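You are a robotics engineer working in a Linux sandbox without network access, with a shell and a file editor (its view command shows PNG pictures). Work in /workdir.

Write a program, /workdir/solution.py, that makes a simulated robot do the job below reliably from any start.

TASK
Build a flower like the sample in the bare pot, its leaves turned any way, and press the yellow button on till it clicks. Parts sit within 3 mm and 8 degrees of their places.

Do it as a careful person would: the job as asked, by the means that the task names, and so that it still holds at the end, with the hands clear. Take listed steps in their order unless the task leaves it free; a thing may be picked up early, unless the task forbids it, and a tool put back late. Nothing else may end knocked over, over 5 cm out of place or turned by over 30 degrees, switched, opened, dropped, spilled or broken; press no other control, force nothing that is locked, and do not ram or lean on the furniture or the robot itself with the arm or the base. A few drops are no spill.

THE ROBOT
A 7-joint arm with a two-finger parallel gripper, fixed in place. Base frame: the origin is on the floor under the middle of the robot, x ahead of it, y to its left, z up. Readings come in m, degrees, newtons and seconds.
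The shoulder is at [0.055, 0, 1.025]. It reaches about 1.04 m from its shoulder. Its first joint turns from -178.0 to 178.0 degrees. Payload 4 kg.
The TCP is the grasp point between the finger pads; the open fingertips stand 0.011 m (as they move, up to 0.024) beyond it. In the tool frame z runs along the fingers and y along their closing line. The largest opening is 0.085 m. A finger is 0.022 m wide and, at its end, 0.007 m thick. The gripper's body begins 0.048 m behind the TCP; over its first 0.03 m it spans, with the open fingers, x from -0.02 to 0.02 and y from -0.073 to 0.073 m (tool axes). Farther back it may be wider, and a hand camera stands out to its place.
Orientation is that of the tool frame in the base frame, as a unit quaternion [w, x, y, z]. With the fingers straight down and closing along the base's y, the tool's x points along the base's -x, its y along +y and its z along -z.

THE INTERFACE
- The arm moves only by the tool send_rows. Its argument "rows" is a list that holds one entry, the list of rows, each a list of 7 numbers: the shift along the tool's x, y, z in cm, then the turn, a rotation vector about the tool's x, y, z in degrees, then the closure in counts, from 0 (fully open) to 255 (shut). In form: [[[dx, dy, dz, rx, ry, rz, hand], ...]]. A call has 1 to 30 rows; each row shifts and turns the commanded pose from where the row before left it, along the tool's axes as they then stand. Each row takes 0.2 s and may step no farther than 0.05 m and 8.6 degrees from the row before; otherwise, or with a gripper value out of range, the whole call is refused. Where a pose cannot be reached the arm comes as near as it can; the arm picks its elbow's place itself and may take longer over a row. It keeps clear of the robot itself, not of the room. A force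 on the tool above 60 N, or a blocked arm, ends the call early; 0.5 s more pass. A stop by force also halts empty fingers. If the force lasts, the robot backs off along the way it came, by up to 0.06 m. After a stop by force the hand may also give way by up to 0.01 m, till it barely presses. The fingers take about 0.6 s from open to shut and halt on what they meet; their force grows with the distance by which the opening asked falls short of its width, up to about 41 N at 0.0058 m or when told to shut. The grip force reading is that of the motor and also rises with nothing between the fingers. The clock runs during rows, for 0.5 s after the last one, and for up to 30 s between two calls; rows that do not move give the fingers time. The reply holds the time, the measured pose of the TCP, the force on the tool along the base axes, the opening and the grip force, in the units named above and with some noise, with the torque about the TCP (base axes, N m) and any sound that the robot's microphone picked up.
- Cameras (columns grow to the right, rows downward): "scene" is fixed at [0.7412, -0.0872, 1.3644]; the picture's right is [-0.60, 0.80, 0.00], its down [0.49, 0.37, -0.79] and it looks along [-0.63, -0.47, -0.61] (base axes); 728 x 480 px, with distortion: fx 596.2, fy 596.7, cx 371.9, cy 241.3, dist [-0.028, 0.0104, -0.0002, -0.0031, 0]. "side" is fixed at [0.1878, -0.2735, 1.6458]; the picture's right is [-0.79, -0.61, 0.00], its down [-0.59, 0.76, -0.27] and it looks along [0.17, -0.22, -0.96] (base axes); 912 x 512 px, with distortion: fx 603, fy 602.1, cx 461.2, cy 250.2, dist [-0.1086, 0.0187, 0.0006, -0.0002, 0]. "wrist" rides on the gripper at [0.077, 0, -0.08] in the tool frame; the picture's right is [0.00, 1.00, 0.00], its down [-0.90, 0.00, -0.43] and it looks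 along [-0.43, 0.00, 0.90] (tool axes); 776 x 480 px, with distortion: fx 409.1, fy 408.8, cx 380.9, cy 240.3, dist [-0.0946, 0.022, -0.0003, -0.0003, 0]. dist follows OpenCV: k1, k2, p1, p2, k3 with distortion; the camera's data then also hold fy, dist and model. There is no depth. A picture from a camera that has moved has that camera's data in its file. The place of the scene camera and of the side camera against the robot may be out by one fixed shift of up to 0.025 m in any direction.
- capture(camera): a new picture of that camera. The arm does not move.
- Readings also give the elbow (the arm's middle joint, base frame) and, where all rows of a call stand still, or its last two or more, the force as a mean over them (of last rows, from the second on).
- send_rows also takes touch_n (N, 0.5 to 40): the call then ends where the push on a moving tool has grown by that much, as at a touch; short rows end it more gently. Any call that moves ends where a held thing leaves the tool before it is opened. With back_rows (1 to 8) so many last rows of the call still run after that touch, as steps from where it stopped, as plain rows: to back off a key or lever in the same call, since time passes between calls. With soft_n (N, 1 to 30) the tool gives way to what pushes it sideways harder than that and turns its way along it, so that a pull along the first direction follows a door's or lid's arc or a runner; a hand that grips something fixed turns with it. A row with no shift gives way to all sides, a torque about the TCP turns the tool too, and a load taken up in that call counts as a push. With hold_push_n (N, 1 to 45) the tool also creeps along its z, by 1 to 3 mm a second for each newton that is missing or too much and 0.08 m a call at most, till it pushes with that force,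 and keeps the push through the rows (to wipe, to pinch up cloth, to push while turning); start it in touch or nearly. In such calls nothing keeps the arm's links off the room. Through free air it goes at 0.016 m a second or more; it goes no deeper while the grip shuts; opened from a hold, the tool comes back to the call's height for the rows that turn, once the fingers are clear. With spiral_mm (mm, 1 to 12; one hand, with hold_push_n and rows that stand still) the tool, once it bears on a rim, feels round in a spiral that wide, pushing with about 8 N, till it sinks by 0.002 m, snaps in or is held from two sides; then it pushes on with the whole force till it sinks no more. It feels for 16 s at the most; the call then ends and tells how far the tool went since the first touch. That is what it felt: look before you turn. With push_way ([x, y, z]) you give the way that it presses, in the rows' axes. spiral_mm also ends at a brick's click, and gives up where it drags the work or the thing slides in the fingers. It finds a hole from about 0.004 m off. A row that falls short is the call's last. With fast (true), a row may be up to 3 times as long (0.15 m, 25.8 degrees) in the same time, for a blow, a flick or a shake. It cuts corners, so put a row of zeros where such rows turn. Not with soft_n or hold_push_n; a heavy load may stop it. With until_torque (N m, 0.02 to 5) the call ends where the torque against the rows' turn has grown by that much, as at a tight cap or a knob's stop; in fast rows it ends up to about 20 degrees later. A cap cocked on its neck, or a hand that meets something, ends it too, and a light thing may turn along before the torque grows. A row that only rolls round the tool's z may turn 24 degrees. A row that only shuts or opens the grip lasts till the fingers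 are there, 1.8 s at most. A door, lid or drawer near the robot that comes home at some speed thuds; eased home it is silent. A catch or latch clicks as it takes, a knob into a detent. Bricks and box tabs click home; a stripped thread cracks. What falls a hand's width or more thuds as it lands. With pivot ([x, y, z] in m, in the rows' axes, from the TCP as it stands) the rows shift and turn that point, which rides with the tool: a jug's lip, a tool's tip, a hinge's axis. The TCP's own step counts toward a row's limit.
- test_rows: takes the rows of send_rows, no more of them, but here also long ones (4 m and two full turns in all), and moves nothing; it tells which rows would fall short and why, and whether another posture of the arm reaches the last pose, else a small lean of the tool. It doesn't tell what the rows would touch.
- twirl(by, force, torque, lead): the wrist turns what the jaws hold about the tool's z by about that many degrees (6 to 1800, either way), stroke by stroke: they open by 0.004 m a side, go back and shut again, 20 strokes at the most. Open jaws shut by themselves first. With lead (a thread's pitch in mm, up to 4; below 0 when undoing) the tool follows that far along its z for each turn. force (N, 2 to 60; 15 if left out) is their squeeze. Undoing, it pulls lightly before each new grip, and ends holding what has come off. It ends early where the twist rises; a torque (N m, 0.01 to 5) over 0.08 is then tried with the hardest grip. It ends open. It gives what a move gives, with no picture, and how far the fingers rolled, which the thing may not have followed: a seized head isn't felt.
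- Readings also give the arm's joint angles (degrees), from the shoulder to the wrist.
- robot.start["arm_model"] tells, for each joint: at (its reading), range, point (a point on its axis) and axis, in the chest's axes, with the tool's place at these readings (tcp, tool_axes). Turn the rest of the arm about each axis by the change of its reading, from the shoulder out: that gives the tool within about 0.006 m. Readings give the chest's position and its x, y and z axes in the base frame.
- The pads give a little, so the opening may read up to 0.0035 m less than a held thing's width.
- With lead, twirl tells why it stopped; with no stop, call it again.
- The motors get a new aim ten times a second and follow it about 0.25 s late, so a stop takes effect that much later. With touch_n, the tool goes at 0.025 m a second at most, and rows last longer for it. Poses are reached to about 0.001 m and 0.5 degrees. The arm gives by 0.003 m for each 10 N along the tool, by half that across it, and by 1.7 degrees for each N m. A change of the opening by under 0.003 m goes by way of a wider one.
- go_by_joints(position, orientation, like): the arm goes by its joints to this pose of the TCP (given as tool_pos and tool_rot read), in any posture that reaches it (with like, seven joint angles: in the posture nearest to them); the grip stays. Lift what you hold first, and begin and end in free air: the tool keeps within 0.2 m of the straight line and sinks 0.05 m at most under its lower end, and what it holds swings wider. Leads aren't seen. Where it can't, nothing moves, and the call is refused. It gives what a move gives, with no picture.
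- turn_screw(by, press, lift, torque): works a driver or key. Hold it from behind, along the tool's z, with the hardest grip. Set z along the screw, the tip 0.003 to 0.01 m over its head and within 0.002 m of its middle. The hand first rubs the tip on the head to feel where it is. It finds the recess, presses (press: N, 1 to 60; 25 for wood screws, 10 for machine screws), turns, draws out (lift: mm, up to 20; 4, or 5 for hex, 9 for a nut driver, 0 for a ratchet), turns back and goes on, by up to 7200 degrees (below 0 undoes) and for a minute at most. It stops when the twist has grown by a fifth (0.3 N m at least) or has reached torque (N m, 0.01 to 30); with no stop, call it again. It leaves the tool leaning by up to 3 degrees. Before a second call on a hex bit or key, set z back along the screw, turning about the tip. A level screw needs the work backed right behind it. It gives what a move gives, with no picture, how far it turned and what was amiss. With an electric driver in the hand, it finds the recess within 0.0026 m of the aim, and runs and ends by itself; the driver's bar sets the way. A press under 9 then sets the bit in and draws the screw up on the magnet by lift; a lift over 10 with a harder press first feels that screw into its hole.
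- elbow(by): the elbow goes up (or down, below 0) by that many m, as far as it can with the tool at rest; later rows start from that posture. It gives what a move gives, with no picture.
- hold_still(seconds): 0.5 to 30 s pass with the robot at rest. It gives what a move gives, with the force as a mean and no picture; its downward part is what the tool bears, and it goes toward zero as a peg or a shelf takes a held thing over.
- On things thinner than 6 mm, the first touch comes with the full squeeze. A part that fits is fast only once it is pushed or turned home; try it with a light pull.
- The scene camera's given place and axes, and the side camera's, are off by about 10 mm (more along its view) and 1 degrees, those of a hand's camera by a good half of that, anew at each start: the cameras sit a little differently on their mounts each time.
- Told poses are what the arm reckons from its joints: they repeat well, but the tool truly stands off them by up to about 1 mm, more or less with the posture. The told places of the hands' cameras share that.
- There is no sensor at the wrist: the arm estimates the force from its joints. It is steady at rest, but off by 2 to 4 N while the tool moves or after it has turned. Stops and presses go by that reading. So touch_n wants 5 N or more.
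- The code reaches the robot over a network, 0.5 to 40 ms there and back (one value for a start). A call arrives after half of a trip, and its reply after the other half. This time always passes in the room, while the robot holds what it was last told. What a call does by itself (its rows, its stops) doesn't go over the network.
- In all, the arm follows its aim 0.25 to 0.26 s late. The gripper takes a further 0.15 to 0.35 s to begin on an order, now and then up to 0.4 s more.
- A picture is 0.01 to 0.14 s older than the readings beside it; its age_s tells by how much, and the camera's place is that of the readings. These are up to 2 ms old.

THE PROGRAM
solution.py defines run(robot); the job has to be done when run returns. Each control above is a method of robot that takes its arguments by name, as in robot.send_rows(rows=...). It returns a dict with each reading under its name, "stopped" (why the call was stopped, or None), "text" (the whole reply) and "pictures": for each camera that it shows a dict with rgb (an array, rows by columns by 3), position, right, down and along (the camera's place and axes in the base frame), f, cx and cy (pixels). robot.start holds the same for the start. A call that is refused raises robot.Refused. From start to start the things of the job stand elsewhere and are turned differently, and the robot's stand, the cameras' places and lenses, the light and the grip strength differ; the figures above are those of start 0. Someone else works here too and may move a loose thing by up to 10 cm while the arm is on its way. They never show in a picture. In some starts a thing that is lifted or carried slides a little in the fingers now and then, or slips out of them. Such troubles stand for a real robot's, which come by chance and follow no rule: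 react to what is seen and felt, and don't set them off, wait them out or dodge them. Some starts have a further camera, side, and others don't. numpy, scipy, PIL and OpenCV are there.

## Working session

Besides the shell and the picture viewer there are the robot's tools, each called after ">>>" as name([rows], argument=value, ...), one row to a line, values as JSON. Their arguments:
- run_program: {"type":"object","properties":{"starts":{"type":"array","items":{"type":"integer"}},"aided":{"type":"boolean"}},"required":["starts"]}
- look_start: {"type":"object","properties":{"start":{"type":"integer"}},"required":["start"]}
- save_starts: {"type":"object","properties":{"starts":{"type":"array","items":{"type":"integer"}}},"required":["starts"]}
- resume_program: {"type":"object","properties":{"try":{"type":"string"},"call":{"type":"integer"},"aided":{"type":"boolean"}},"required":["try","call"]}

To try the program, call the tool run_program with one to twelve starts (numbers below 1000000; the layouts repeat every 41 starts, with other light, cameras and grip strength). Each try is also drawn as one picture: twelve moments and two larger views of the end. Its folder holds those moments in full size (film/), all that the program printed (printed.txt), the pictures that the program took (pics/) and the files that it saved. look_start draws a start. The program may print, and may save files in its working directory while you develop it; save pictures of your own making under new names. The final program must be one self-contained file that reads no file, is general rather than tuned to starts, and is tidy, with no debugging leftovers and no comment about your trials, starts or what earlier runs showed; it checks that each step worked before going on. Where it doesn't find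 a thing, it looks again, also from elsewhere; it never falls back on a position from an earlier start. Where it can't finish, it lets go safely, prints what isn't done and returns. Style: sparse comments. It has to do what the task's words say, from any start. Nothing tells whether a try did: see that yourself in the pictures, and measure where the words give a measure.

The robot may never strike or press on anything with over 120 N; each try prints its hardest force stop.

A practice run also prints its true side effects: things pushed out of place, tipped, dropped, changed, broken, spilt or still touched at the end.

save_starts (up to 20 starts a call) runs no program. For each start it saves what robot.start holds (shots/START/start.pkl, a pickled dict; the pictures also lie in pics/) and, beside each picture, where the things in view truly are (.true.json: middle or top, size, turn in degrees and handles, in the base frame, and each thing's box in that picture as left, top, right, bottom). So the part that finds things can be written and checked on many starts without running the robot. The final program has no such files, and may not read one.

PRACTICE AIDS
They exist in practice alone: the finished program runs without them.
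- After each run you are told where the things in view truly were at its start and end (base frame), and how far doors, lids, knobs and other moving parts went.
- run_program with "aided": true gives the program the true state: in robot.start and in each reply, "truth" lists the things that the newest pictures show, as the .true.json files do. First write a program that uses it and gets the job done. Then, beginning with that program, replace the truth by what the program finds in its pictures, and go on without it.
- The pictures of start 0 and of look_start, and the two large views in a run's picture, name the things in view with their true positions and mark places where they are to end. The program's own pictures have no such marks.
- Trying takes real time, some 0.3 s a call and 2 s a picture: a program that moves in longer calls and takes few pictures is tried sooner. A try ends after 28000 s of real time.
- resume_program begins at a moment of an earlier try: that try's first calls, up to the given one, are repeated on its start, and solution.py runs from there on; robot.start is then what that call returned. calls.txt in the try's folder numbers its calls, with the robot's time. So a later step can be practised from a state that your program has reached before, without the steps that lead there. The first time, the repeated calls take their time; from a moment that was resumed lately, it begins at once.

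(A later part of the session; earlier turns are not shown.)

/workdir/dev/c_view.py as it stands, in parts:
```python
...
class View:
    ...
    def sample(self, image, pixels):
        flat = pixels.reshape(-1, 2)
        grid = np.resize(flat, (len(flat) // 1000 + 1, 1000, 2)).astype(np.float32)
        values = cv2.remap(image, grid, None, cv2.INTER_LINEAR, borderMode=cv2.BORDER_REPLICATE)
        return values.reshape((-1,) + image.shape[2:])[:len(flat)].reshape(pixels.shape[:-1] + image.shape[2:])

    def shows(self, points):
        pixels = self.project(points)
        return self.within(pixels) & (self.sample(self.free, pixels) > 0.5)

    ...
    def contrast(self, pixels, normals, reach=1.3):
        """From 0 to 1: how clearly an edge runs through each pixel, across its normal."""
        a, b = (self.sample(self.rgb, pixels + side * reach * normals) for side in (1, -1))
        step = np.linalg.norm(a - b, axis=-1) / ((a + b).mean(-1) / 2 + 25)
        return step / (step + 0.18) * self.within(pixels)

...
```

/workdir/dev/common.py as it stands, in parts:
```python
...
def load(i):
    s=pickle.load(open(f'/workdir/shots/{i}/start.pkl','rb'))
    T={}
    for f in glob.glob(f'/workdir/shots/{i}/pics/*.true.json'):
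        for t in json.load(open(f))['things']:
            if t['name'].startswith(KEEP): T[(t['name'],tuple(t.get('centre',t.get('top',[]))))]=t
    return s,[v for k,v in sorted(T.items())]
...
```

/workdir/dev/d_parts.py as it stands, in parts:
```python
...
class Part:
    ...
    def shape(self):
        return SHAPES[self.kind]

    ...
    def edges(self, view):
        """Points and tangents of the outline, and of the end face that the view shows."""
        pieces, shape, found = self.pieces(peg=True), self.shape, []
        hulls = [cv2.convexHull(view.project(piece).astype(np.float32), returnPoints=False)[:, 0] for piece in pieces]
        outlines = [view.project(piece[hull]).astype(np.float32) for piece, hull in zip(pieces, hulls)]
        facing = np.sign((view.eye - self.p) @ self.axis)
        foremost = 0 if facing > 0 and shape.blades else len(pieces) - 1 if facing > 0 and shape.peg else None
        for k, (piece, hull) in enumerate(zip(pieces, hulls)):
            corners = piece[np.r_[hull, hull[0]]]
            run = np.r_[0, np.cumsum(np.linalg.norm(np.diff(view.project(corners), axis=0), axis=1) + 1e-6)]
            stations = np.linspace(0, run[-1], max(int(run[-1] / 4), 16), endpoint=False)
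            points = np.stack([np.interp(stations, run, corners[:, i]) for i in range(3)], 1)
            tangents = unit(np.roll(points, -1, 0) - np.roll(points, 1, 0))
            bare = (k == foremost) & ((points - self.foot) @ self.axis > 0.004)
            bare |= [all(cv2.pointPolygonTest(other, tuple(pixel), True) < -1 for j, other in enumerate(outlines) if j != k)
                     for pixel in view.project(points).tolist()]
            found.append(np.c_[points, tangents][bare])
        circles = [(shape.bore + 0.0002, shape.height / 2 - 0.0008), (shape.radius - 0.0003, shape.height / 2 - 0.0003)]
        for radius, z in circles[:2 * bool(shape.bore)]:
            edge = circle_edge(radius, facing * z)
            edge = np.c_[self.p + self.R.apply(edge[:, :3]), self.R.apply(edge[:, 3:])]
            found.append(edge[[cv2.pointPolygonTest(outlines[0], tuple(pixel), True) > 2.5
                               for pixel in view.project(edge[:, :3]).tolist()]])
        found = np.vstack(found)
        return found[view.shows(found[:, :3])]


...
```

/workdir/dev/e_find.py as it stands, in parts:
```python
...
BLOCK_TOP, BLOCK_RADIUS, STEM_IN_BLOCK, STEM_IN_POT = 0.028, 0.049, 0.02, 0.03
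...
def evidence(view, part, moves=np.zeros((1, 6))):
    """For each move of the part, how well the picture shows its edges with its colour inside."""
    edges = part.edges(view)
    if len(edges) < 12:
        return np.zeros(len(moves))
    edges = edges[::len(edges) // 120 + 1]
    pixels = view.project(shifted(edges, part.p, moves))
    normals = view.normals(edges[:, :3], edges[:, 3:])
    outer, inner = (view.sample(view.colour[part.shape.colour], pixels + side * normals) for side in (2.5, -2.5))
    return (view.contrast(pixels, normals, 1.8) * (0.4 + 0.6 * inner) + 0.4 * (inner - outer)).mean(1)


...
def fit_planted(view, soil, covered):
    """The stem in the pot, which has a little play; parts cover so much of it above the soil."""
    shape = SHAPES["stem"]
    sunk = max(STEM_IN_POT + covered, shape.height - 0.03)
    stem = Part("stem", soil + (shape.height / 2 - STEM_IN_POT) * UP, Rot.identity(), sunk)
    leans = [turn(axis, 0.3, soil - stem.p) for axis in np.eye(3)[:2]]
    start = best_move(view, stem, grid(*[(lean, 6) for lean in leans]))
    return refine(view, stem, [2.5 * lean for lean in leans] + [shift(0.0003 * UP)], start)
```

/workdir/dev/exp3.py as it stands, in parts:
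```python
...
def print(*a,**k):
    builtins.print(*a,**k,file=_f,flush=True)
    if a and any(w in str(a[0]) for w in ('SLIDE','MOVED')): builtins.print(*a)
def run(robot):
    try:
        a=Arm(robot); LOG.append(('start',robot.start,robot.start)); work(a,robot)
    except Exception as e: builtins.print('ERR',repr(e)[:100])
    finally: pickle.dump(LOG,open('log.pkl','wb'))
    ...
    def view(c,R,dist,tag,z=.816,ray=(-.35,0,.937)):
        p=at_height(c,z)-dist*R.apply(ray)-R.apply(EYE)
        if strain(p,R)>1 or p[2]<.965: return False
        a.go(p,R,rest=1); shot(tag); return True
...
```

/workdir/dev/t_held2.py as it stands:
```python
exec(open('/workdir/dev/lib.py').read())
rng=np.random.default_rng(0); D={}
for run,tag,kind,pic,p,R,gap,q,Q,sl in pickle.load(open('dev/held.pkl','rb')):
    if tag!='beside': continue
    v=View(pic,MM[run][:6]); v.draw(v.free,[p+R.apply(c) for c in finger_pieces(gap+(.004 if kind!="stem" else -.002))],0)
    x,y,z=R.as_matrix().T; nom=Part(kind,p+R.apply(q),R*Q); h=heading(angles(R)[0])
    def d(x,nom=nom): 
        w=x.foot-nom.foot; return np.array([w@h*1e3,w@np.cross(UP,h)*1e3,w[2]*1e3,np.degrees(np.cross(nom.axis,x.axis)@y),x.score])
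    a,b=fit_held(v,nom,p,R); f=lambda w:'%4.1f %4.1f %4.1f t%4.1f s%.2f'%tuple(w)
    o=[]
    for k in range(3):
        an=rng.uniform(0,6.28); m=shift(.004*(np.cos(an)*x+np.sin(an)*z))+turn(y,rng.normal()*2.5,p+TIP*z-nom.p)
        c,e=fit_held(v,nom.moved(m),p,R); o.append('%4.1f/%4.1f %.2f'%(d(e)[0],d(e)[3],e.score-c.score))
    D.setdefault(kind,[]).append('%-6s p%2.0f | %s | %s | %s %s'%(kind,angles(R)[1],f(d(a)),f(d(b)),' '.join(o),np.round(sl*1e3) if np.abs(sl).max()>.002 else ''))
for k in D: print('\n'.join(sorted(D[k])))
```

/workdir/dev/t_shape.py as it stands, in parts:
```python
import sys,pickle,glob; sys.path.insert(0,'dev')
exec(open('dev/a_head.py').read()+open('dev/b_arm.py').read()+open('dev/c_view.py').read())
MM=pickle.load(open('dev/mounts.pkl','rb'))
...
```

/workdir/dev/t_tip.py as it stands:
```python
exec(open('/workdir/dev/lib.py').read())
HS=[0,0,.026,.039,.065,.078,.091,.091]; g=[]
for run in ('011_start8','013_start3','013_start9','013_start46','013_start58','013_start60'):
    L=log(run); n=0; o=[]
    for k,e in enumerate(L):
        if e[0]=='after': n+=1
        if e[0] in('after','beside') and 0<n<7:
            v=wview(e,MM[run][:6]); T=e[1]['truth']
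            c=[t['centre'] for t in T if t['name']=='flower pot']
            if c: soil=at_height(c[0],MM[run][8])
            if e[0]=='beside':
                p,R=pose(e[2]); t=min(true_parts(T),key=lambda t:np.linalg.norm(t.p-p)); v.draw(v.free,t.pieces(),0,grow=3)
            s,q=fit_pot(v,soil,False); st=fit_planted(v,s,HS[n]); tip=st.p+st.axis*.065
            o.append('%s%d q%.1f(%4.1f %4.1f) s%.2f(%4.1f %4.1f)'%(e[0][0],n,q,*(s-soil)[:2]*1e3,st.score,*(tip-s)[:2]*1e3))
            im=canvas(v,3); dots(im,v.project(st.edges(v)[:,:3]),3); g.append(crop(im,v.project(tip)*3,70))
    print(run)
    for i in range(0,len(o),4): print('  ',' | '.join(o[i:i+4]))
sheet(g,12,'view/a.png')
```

View /workdir/view/a.png

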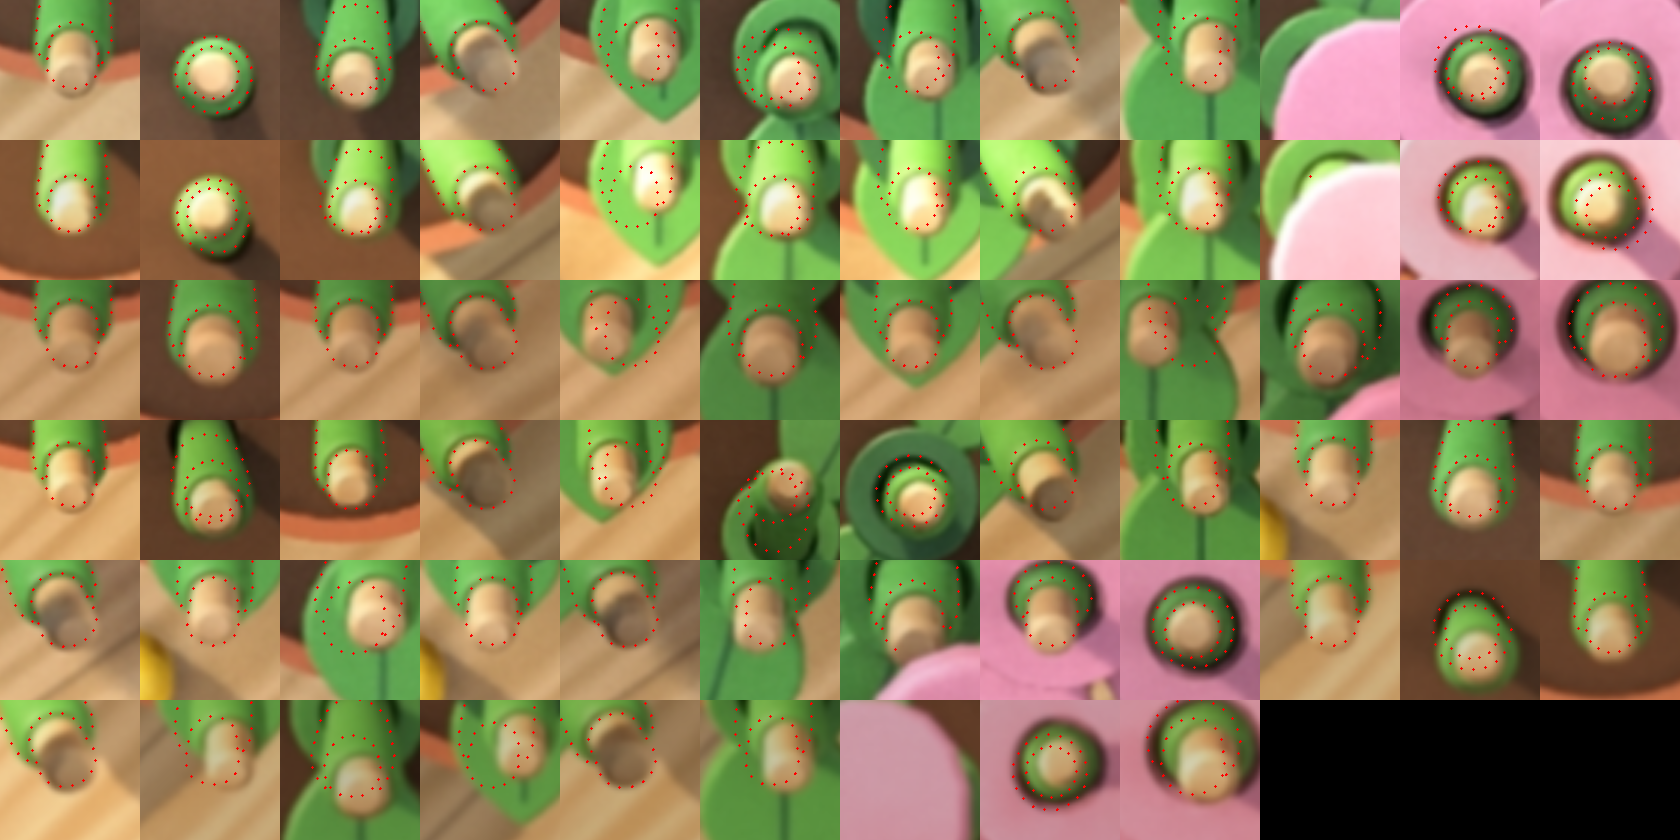

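```bash
cd /workdir; python - <<'E'
s=open('dev/d_parts.py').read()
s=s.replace('''"""Points and tangents of the outline, and of the end face that the view shows."""''','''"""Rows of point, tangent and paint (1, or -1 for bare wood) on the outline and the end face in view."""''')
s=s.replace("found.append(np.c_[points, tangents][bare])","found.append(np.c_[points, tangents, np.full(len(points), 1 if k < len(shape.pieces) else -1)][bare])")
s=s.replace("edge = np.c_[self.p + self.R.apply(edge[:, :3]), self.R.apply(edge[:, 3:])]","edge = np.c_[self.p + self.R.apply(edge[:, :3]), self.R.apply(edge[:, 3:]), np.ones(len(edge))]")
s=s.replace("max(int(run[-1] / 4), 16)","max(int(run[-1] / 4), 32)")
open('dev/d_parts.py','w').write(s)
s=open('dev/c_view.py').read()
s=s.replace("edges[:, 3:])","edges[:, 3:6])")
open('dev/c_view.py','w').write(s)
s=open('dev/e_find.py').read()
s=s.replace("edges[:, 3:]","edges[:, 3:6]")
s=s.replace('''    outer, inner = (view.sample(view.colour[part.shape.colour], pixels + side * normals) for side in (2.5, -2.5))
    return (view.contrast(pixels, normals, 1.8) * (0.4 + 0.6 * inner) + 0.4 * (inner - outer)).mean(1)''','''    outer, inner = (edges[:, 6] * (view.sample(view.colour[part.shape.colour], pixels + side * normals) - 0.5)
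                    for side in (2.0, -2.0))
    return (view.contrast(pixels, normals, 1.6) * (0.7 + 0.6 * inner) + 0.4 * (inner - outer)).mean(1)''')
s=s.replace("    sunk = max(STEM_IN_POT + covered, shape.height - 0.03)\n","").replace("Rot.identity(), sunk)\n    leans","Rot.identity(), STEM_IN_POT + covered)\n    leans")
open('dev/e_find.py','w').write(s)
E
python dev/t_held2.py | grep ^stem;  python dev/t_tip.py
```

```text
stem   p 0 |  0.6  0.8 -0.2 t-0.0 s1.09 |  0.4  0.8 -0.8 t 0.2 s1.09 |  1.2/-0.5 0.06  1.2/-0.5 0.13 -0.5/ 0.6 0.13 
stem   p 0 |  1.0 -0.1 -0.2 t 0.0 s1.07 |  0.9 -0.1 -0.9 t 0.3 s1.07 |  0.2/ 0.7 0.09  1.2/-0.1 0.22  0.7/ 0.6 0.19 
stem   p 0 |  1.0 -0.4 -0.3 t-0.1 s1.04 |  0.8 -0.4 -0.8 t-0.0 s1.03 |  1.2/-0.6 0.10  1.8/-0.9 0.01  0.2/ 0.8 0.09 
stem   p-0 |  0.3 -0.6 -0.1 t-0.0 s1.10 |  0.3 -0.6 -0.3 t 0.0 s1.10 |  1.3/-0.9 0.00  0.2/ 0.1 0.01  0.2/ 0.0 0.17 
stem   p-0 |  0.9 -0.2 -0.3 t-0.0 s1.08 |  0.6 -0.2 -1.2 t 0.3 s1.09 |  1.9/-1.1 0.06  0.6/ 0.3 0.01  1.1/-0.0 0.15 
stem   p10 | -0.3 -0.7  0.1 t 0.3 s1.04 | -0.2 -0.7  0.3 t 0.3 s1.04 | -0.2/ 0.2 0.12  0.3/ 0.0 0.24  0.6/-0.3 0.10 
stem   p20 | -0.3  0.4 -0.1 t 0.2 s1.00 | -0.1  0.4  0.3 t 0.2 s0.99 | -0.1/ 0.4 0.26 -0.6/ 0.6 0.04  7.0/ 4.3 0.03 
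011_start8
   a1 q0.9( 0.2  0.2) s1.04(-0.2 -0.2) | b1 q0.9( 0.0  0.1) s1.18( 0.1 -0.2) | a2 q0.9( 0.3  0.5) s1.00( 0.2 -0.4) | b2 q0.8( 0.1  0.3) s0.95(-0.1 -0.2)
   a3 q0.8(-0.1  0.0) s0.93( 0.5 -0.3) | b3 q0.8(-0.0  0.0) s0.94( 0.4 -0.2) | a4 q0.8( 0.2  0.1) s1.00( 1.1 -0.2) | b4 q0.7(-0.0  0.1) s0.87( 0.5 -0.2)
   a5 q0.8( 0.1  0.2) s0.99( 0.8  0.3) | b5 q0.7( 0.4  0.1) s0.00(-0.2  0.7) | a6 q0.2( 2.9  4.6) s0.44(-1.7 -3.1) | b6 q0.2( 0.1  0.1) s1.09( 0.3 -0.1)
013_start3
   a1 q0.8(-0.1  0.2) s1.00( 0.3  0.7) | b1 q0.9(-0.1  0.6) s1.07(-0.1  0.2) | a2 q0.9( 0.2  0.6) s0.84( 0.2  0.9) | b2 q0.8(-0.5  0.6) s0.93(-0.0  0.6)
   a3 q0.8(-0.3  0.4) s0.88( 1.2 -0.7) | b3 q0.8(-0.6  0.5) s0.90( 0.9 -0.6) | a4 q0.8(-0.2 -0.1) s0.94( 0.8 -0.6) | b4 q0.7(-0.4  0.6) s0.87( 0.9 -0.5)
   a5 q0.8(-0.3  0.4) s0.95( 1.3 -0.4) | b5 q0.8(-0.2  0.4) s0.00( 0.0  0.0) | a6 q0.4(-0.0  0.3) s0.85( 1.1 -0.7) | b6 q0.2(-3.4 -4.2) s0.65( 3.3  3.6)
013_start9
   a1 q0.9(-0.5 -0.3) s0.98( 0.4  0.4) | b1 q0.9(-0.6 -0.0) s1.07( 0.6  0.2) | a2 q0.9(-0.3 -0.1) s0.87( 0.5  0.3) | b2 q0.8( 0.0 -0.1) s0.93( 0.4  0.3)
   a3 q0.8(-0.3 -0.2) s0.76( 0.6  0.1) | b3 q0.8(-0.3 -0.3) s0.90( 0.7  0.1) | a4 q0.8(-0.3 -0.4) s0.89( 1.2 -0.2) | b4 q0.7(-0.2 -0.2) s0.83( 0.9  0.1)
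   a5 q0.8(-0.2 -0.3) s0.91( 1.8  0.8) | b5 q0.8(-0.3  0.1) s0.96( 1.8  0.7) | a6 q0.5(-0.3 -0.4) s0.88( 1.6  0.2) | b6 q0.3(-0.3 -0.2) s1.00( 2.0 -0.1)
013_start46
   a1 q0.9(-0.8 -0.3) s1.04(-0.5 -0.5) | b1 q0.9(-0.9 -0.5) s1.06(-0.3 -0.6) | a2 q0.9(-0.5 -0.5) s0.99( 0.8 -1.6) | b2 q0.8(-0.6  0.1) s0.96( 0.9 -1.6)
   a3 q0.8(-0.8 -0.5) s0.86(-0.2 -0.4) | b3 q0.9(-0.4 -0.3) s0.89(-0.4 -0.7) | a4 q0.8( 0.2 -0.3) s0.97(-0.4 -0.7) | b4 q0.8(-0.9  0.2) s0.87( 0.0 -0.5)
   a5 q0.8(-0.8 -0.2) s0.99( 0.1 -0.7)
013_start58
   a1 q0.8(-1.0 -0.0) s0.95( 0.3 -0.0) | b1 q0.9(-1.1  0.0) s1.05( 0.3 -0.3) | a2 q0.9(-0.4  0.0) s0.88( 0.1 -0.2) | b2 q0.8(-1.1  0.5) s0.96( 0.5 -0.3)
   a3 q0.8(-1.1 -0.0) s0.68( 1.2 -0.2) | b3 q0.9(-1.4 -0.3) s0.90( 1.2 -0.3) | a4 q0.8(-1.0 -0.2) s0.76( 0.7 -0.3) | b4 q0.8(-1.3  0.5) s0.85( 0.8 -0.3)
   a5 q0.8(-1.0 -0.1) s0.97( 0.6 -0.4) | b5 q0.9(-1.5 -0.3) s0.98( 0.4 -0.3) | a6 q0.5(-1.3 -0.3) s0.89( 0.5 -0.4) | b6 q0.2(-0.8  0.1) s1.09( 0.2 -0.5)
013_start60
   a1 q0.8( 0.0  0.3) s0.99(-0.8 -0.6) | b1 q0.8(-0.3 -0.2) s1.04(-0.9 -0.3) | a2 q0.9( 0.1 -0.4) s0.95(-0.5 -0.3) | b2 q0.7( 0.2  0.5) s0.95(-0.4 -0.6)
   a3 q0.8(-0.1 -0.0) s0.72(-0.7 -0.6) | b3 q0.7(-0.4  0.0) s0.92(-0.5 -0.6) | a4 q0.8(-0.2 -0.2) s0.95( 0.7 -0.8) | b4 q0.7( 0.1  0.4) s0.84( 0.9 -1.0)
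   a5 q0.7(-0.2 -0.0) s0.93(-0.2 -0.7) | b5 q0.7(-0.3 -0.1) s0.00( 0.0  0.0) | a6 q0.3( 2.2  4.4) s0.41(-2.7 -2.7) | b6 q0.4(-0.4  0.2) s0.95(-0.2 -0.6)
```

View /workdir/view/a.png

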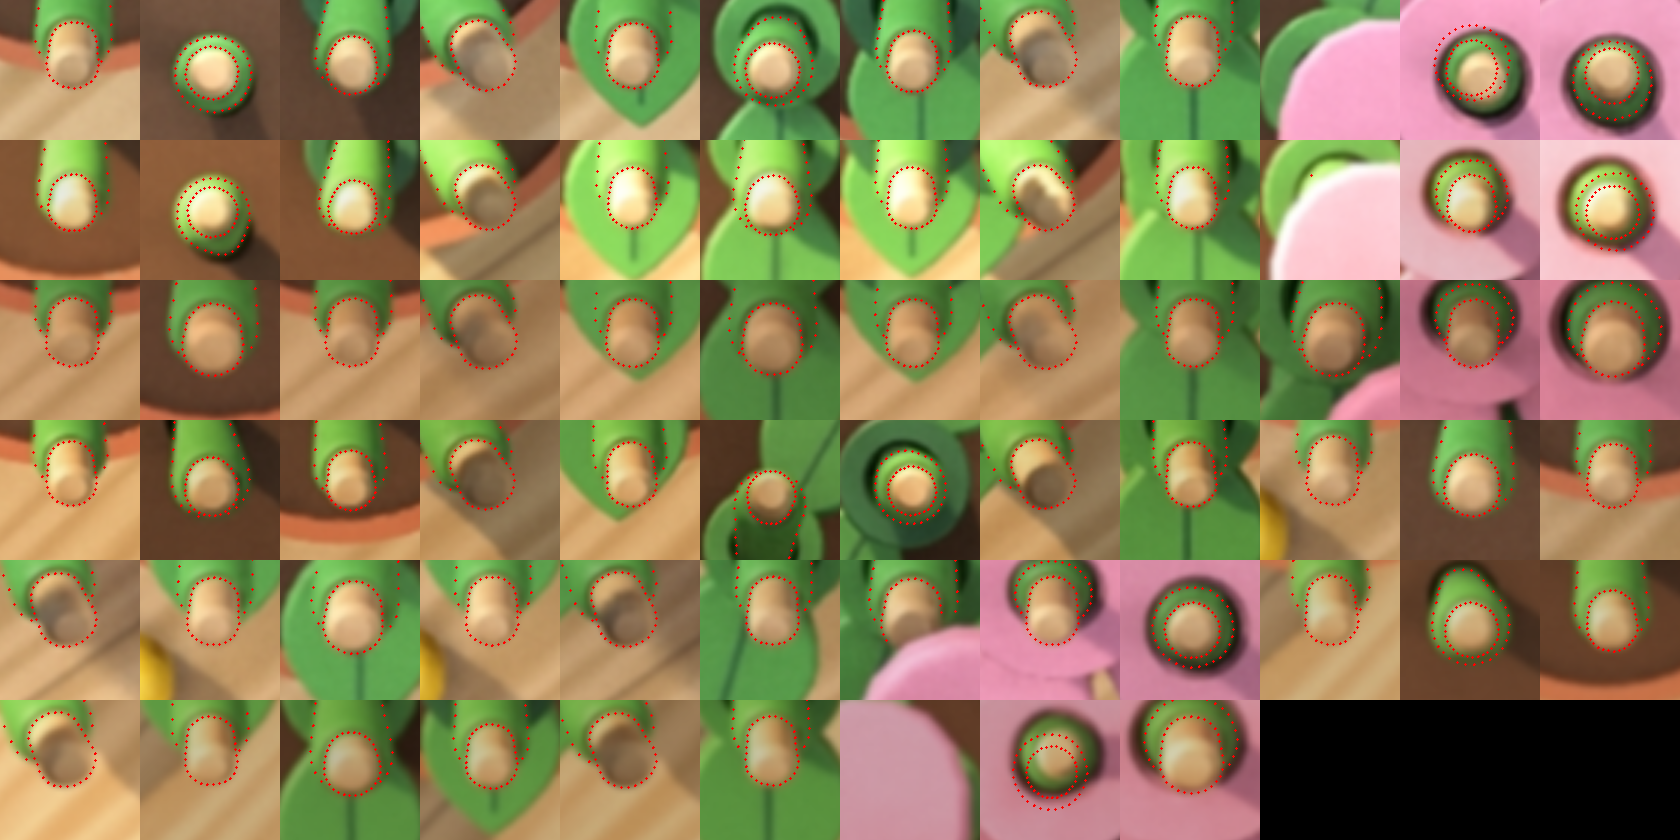

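```bash
cd /workdir; python - <<'E'
import pickle
s=pickle.load(open('shots/3/start.pkl','rb'))
print(s['arm_model']); print({k:v for k,v in s.items() if k not in('pictures','arm_model','text')})
E
cat runs/013_start60/dbg.txt | head -60; grep -B3 -A8 "score -9" runs/013*/dbg.txt | head -40
```

```text
{'at': [17.04, 25.7, 34.59, 79.75, -14.49, 78.97, -162.4], 'range': [[-175.0, 175.0], [-126.0, 126.0], [-175.0, 175.0], [2.0, 145.0], [-175.0, 175.0], [-117.0, 117.0], [-175.0, 175.0]], 'point': [[0.06, 0.0, -0.1284], [0.0616, -0.0051, 0.0], [0.1507, 0.0155, 0.1896], [0.2395, 0.0482, 0.3776], [0.436, -0.0078, 0.3362], [0.5352, -0.0392, 0.316], [0.5353, -0.0391, 0.1485]], 'axis': [[0.0, 0.0, 1.0], [-0.2931, 0.9561, 0.0], [-0.4146, -0.1271, -0.9011], [0.2479, 0.937, -0.2462], [-0.9354, 0.2976, 0.1909], [0.3031, 0.953, -0.0005], [-0.0002, 0.0006, 1.0]], 'slides': [False, False, False, False, False, False, False], 'tcp': [0.5353, -0.0392, 0.0065], 'tool_axes': [[-1.0, 0.0008, -0.0002], [0.0008, 1.0, -0.0006], [0.0002, -0.0006, -1.0]]}
{'stopped': None, 'time_s': 0.0, 'tool_pos': [0.5353, -0.039, 1.0313], 'tool_rot': [0.0, 0.0, 1.0, 0.0], 'wrist_force': [0.0, 0.0, 0.0], 'moment': [0.0, 0.0, 0.0], 'finger_gap': 0.0851, 'finger_force': 0.1, 'joint angles': [17.0, 25.7, 34.6, 79.7, -14.5, 79.0, -162.4], 'elbow': [0.2391, 0.0481, 1.4021], 'chest position': [0.0001, -0.0001, 1.0248], 'chest axes': [[1.0, 0.0002, 0.0], [-0.0002, 1.0, 0.0], [0.0, 0.0, 1.0]]}
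elbow [0.122, -0.109, 1.4271] [0.122, -0.109, 1.4271] [-57.9, 17.3, 1.1, 90.0, -0.4, 72.7, -121.0]
True True True 0 0 0 0 0 0 
== pick flower stem score 0.039 pitch 0 r 0.55
down [0.  0.3 0.3] F [-0.8 -0.7 -0.4] gap 0.0395  
shut [0.  0.3 0.3] F [-1.07 -0.8  -0.16] gap 0.0101  
ins want 0.7830 [-0.2 -0.1  2.7] F [-0.5  0.2  4.6] gap 0.0101  
     true flower stem [0.454, -0.431, 0.851] 0 [0.786, 0.916]
== pick stem bead score 0.037 pitch 20 r 0.46
down [ 0.1 -0.2  0.1] F [ 0.6 -0.2  0.8] gap 0.0403  
shut [-0.1 -0.1 -0. ] F [ 1.36 -0.73  0.94] gap 0.0217  
ins want 0.8367 [-0.2  0.4 -0.2] F [ 1.8 -0.7  1.4] gap 0.0217  
     true stem bead [0.454, -0.431, 0.829] 0 [0.816, 0.842]
== pick leaf pair score 0.039 pitch 0 r 0.38
down [-0.4 -0.3 -0.2] F [-0.3 -1.5 -0.2] gap 0.0403  
shut [-0.5 -0.3 -0.3] F [-0.5  -1.64 -0.16] gap 0.0206  
ins want 0.8448 [-0.2 -0.3  0. ] F [1.3 0.6 1.3] gap 0.0206  
     true leaf pair [0.454, -0.432, 0.848] 0 [0.842, 0.855]
== pick stem bead score 0.037 pitch 10 r 0.68
down [ 0.2  0.3 -0.5] F [0.  1.  1.1] gap 0.0399  
shut [ 0.2  0.4 -0.6] F [0.37 1.33 1.02] gap 0.0217  
ins want 0.8530 [ 0.8 -0.8  1.8] F [0.1 0.1 3.4] gap 0.0217  
     true stem bead [0.455, -0.431, 0.868] 0 [0.855, 0.881]
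== pick leaf pair score 0.023 pitch 0 r 0.67
down [ 0.1  0.  -0.1] F [0.2 0.7 1. ] gap 0.0403  
shut [ 0.1  0.1 -0.1] F [-0.02  0.45  0.27] gap 0.0206  
ins want 0.8790 [ 0.6 -0.2  2.4] F [0.3 0.2 3.9] gap 0.0206  
     true leaf pair [0.454, -0.431, 0.887] 0 [0.881, 0.894]
== pick petal ring score 0.01 pitch 38 r 0.83
down [-0.3  0.5 -0.6] F [-1.4  0.6  1.5] gap 0.0399  
shut [-0.3  0.4  0.2] F [-1.07  0.6   0.91] gap 0.0276  
   SLIDE petal ring [ 0. -0. -0.] 2 0.0276 None
ins want 0.8920 [-0.2 -0.2  1.8] F [-0.1 -1.   6.7] gap 0.0276  
     true petal ring [0.454, -0.431, 0.9] 0 [0.894, 0.907]
== pick flower button score 0.04 pitch 0 r 0.55
down [-0.3 -0.2 -0.2] F [-1.1 -0.1  1. ] gap 0.0403  
shut [-0.3 -0.2 -0.3] F [-0.83 -0.47  1.23] gap 0.0259  
ins want 0.9050 [ 0.1 -0.1  2.4] F [ 1.1 -0.3  3.8] gap 0.0259  {'heard': 'snap'}
push [ 0.3 -0.4  4.3] F [-0.6  1.   6.3] gap 0.0259  
     true flower button [0.454, -0.431, 0.917] 0 [0.908, 0.926]
```

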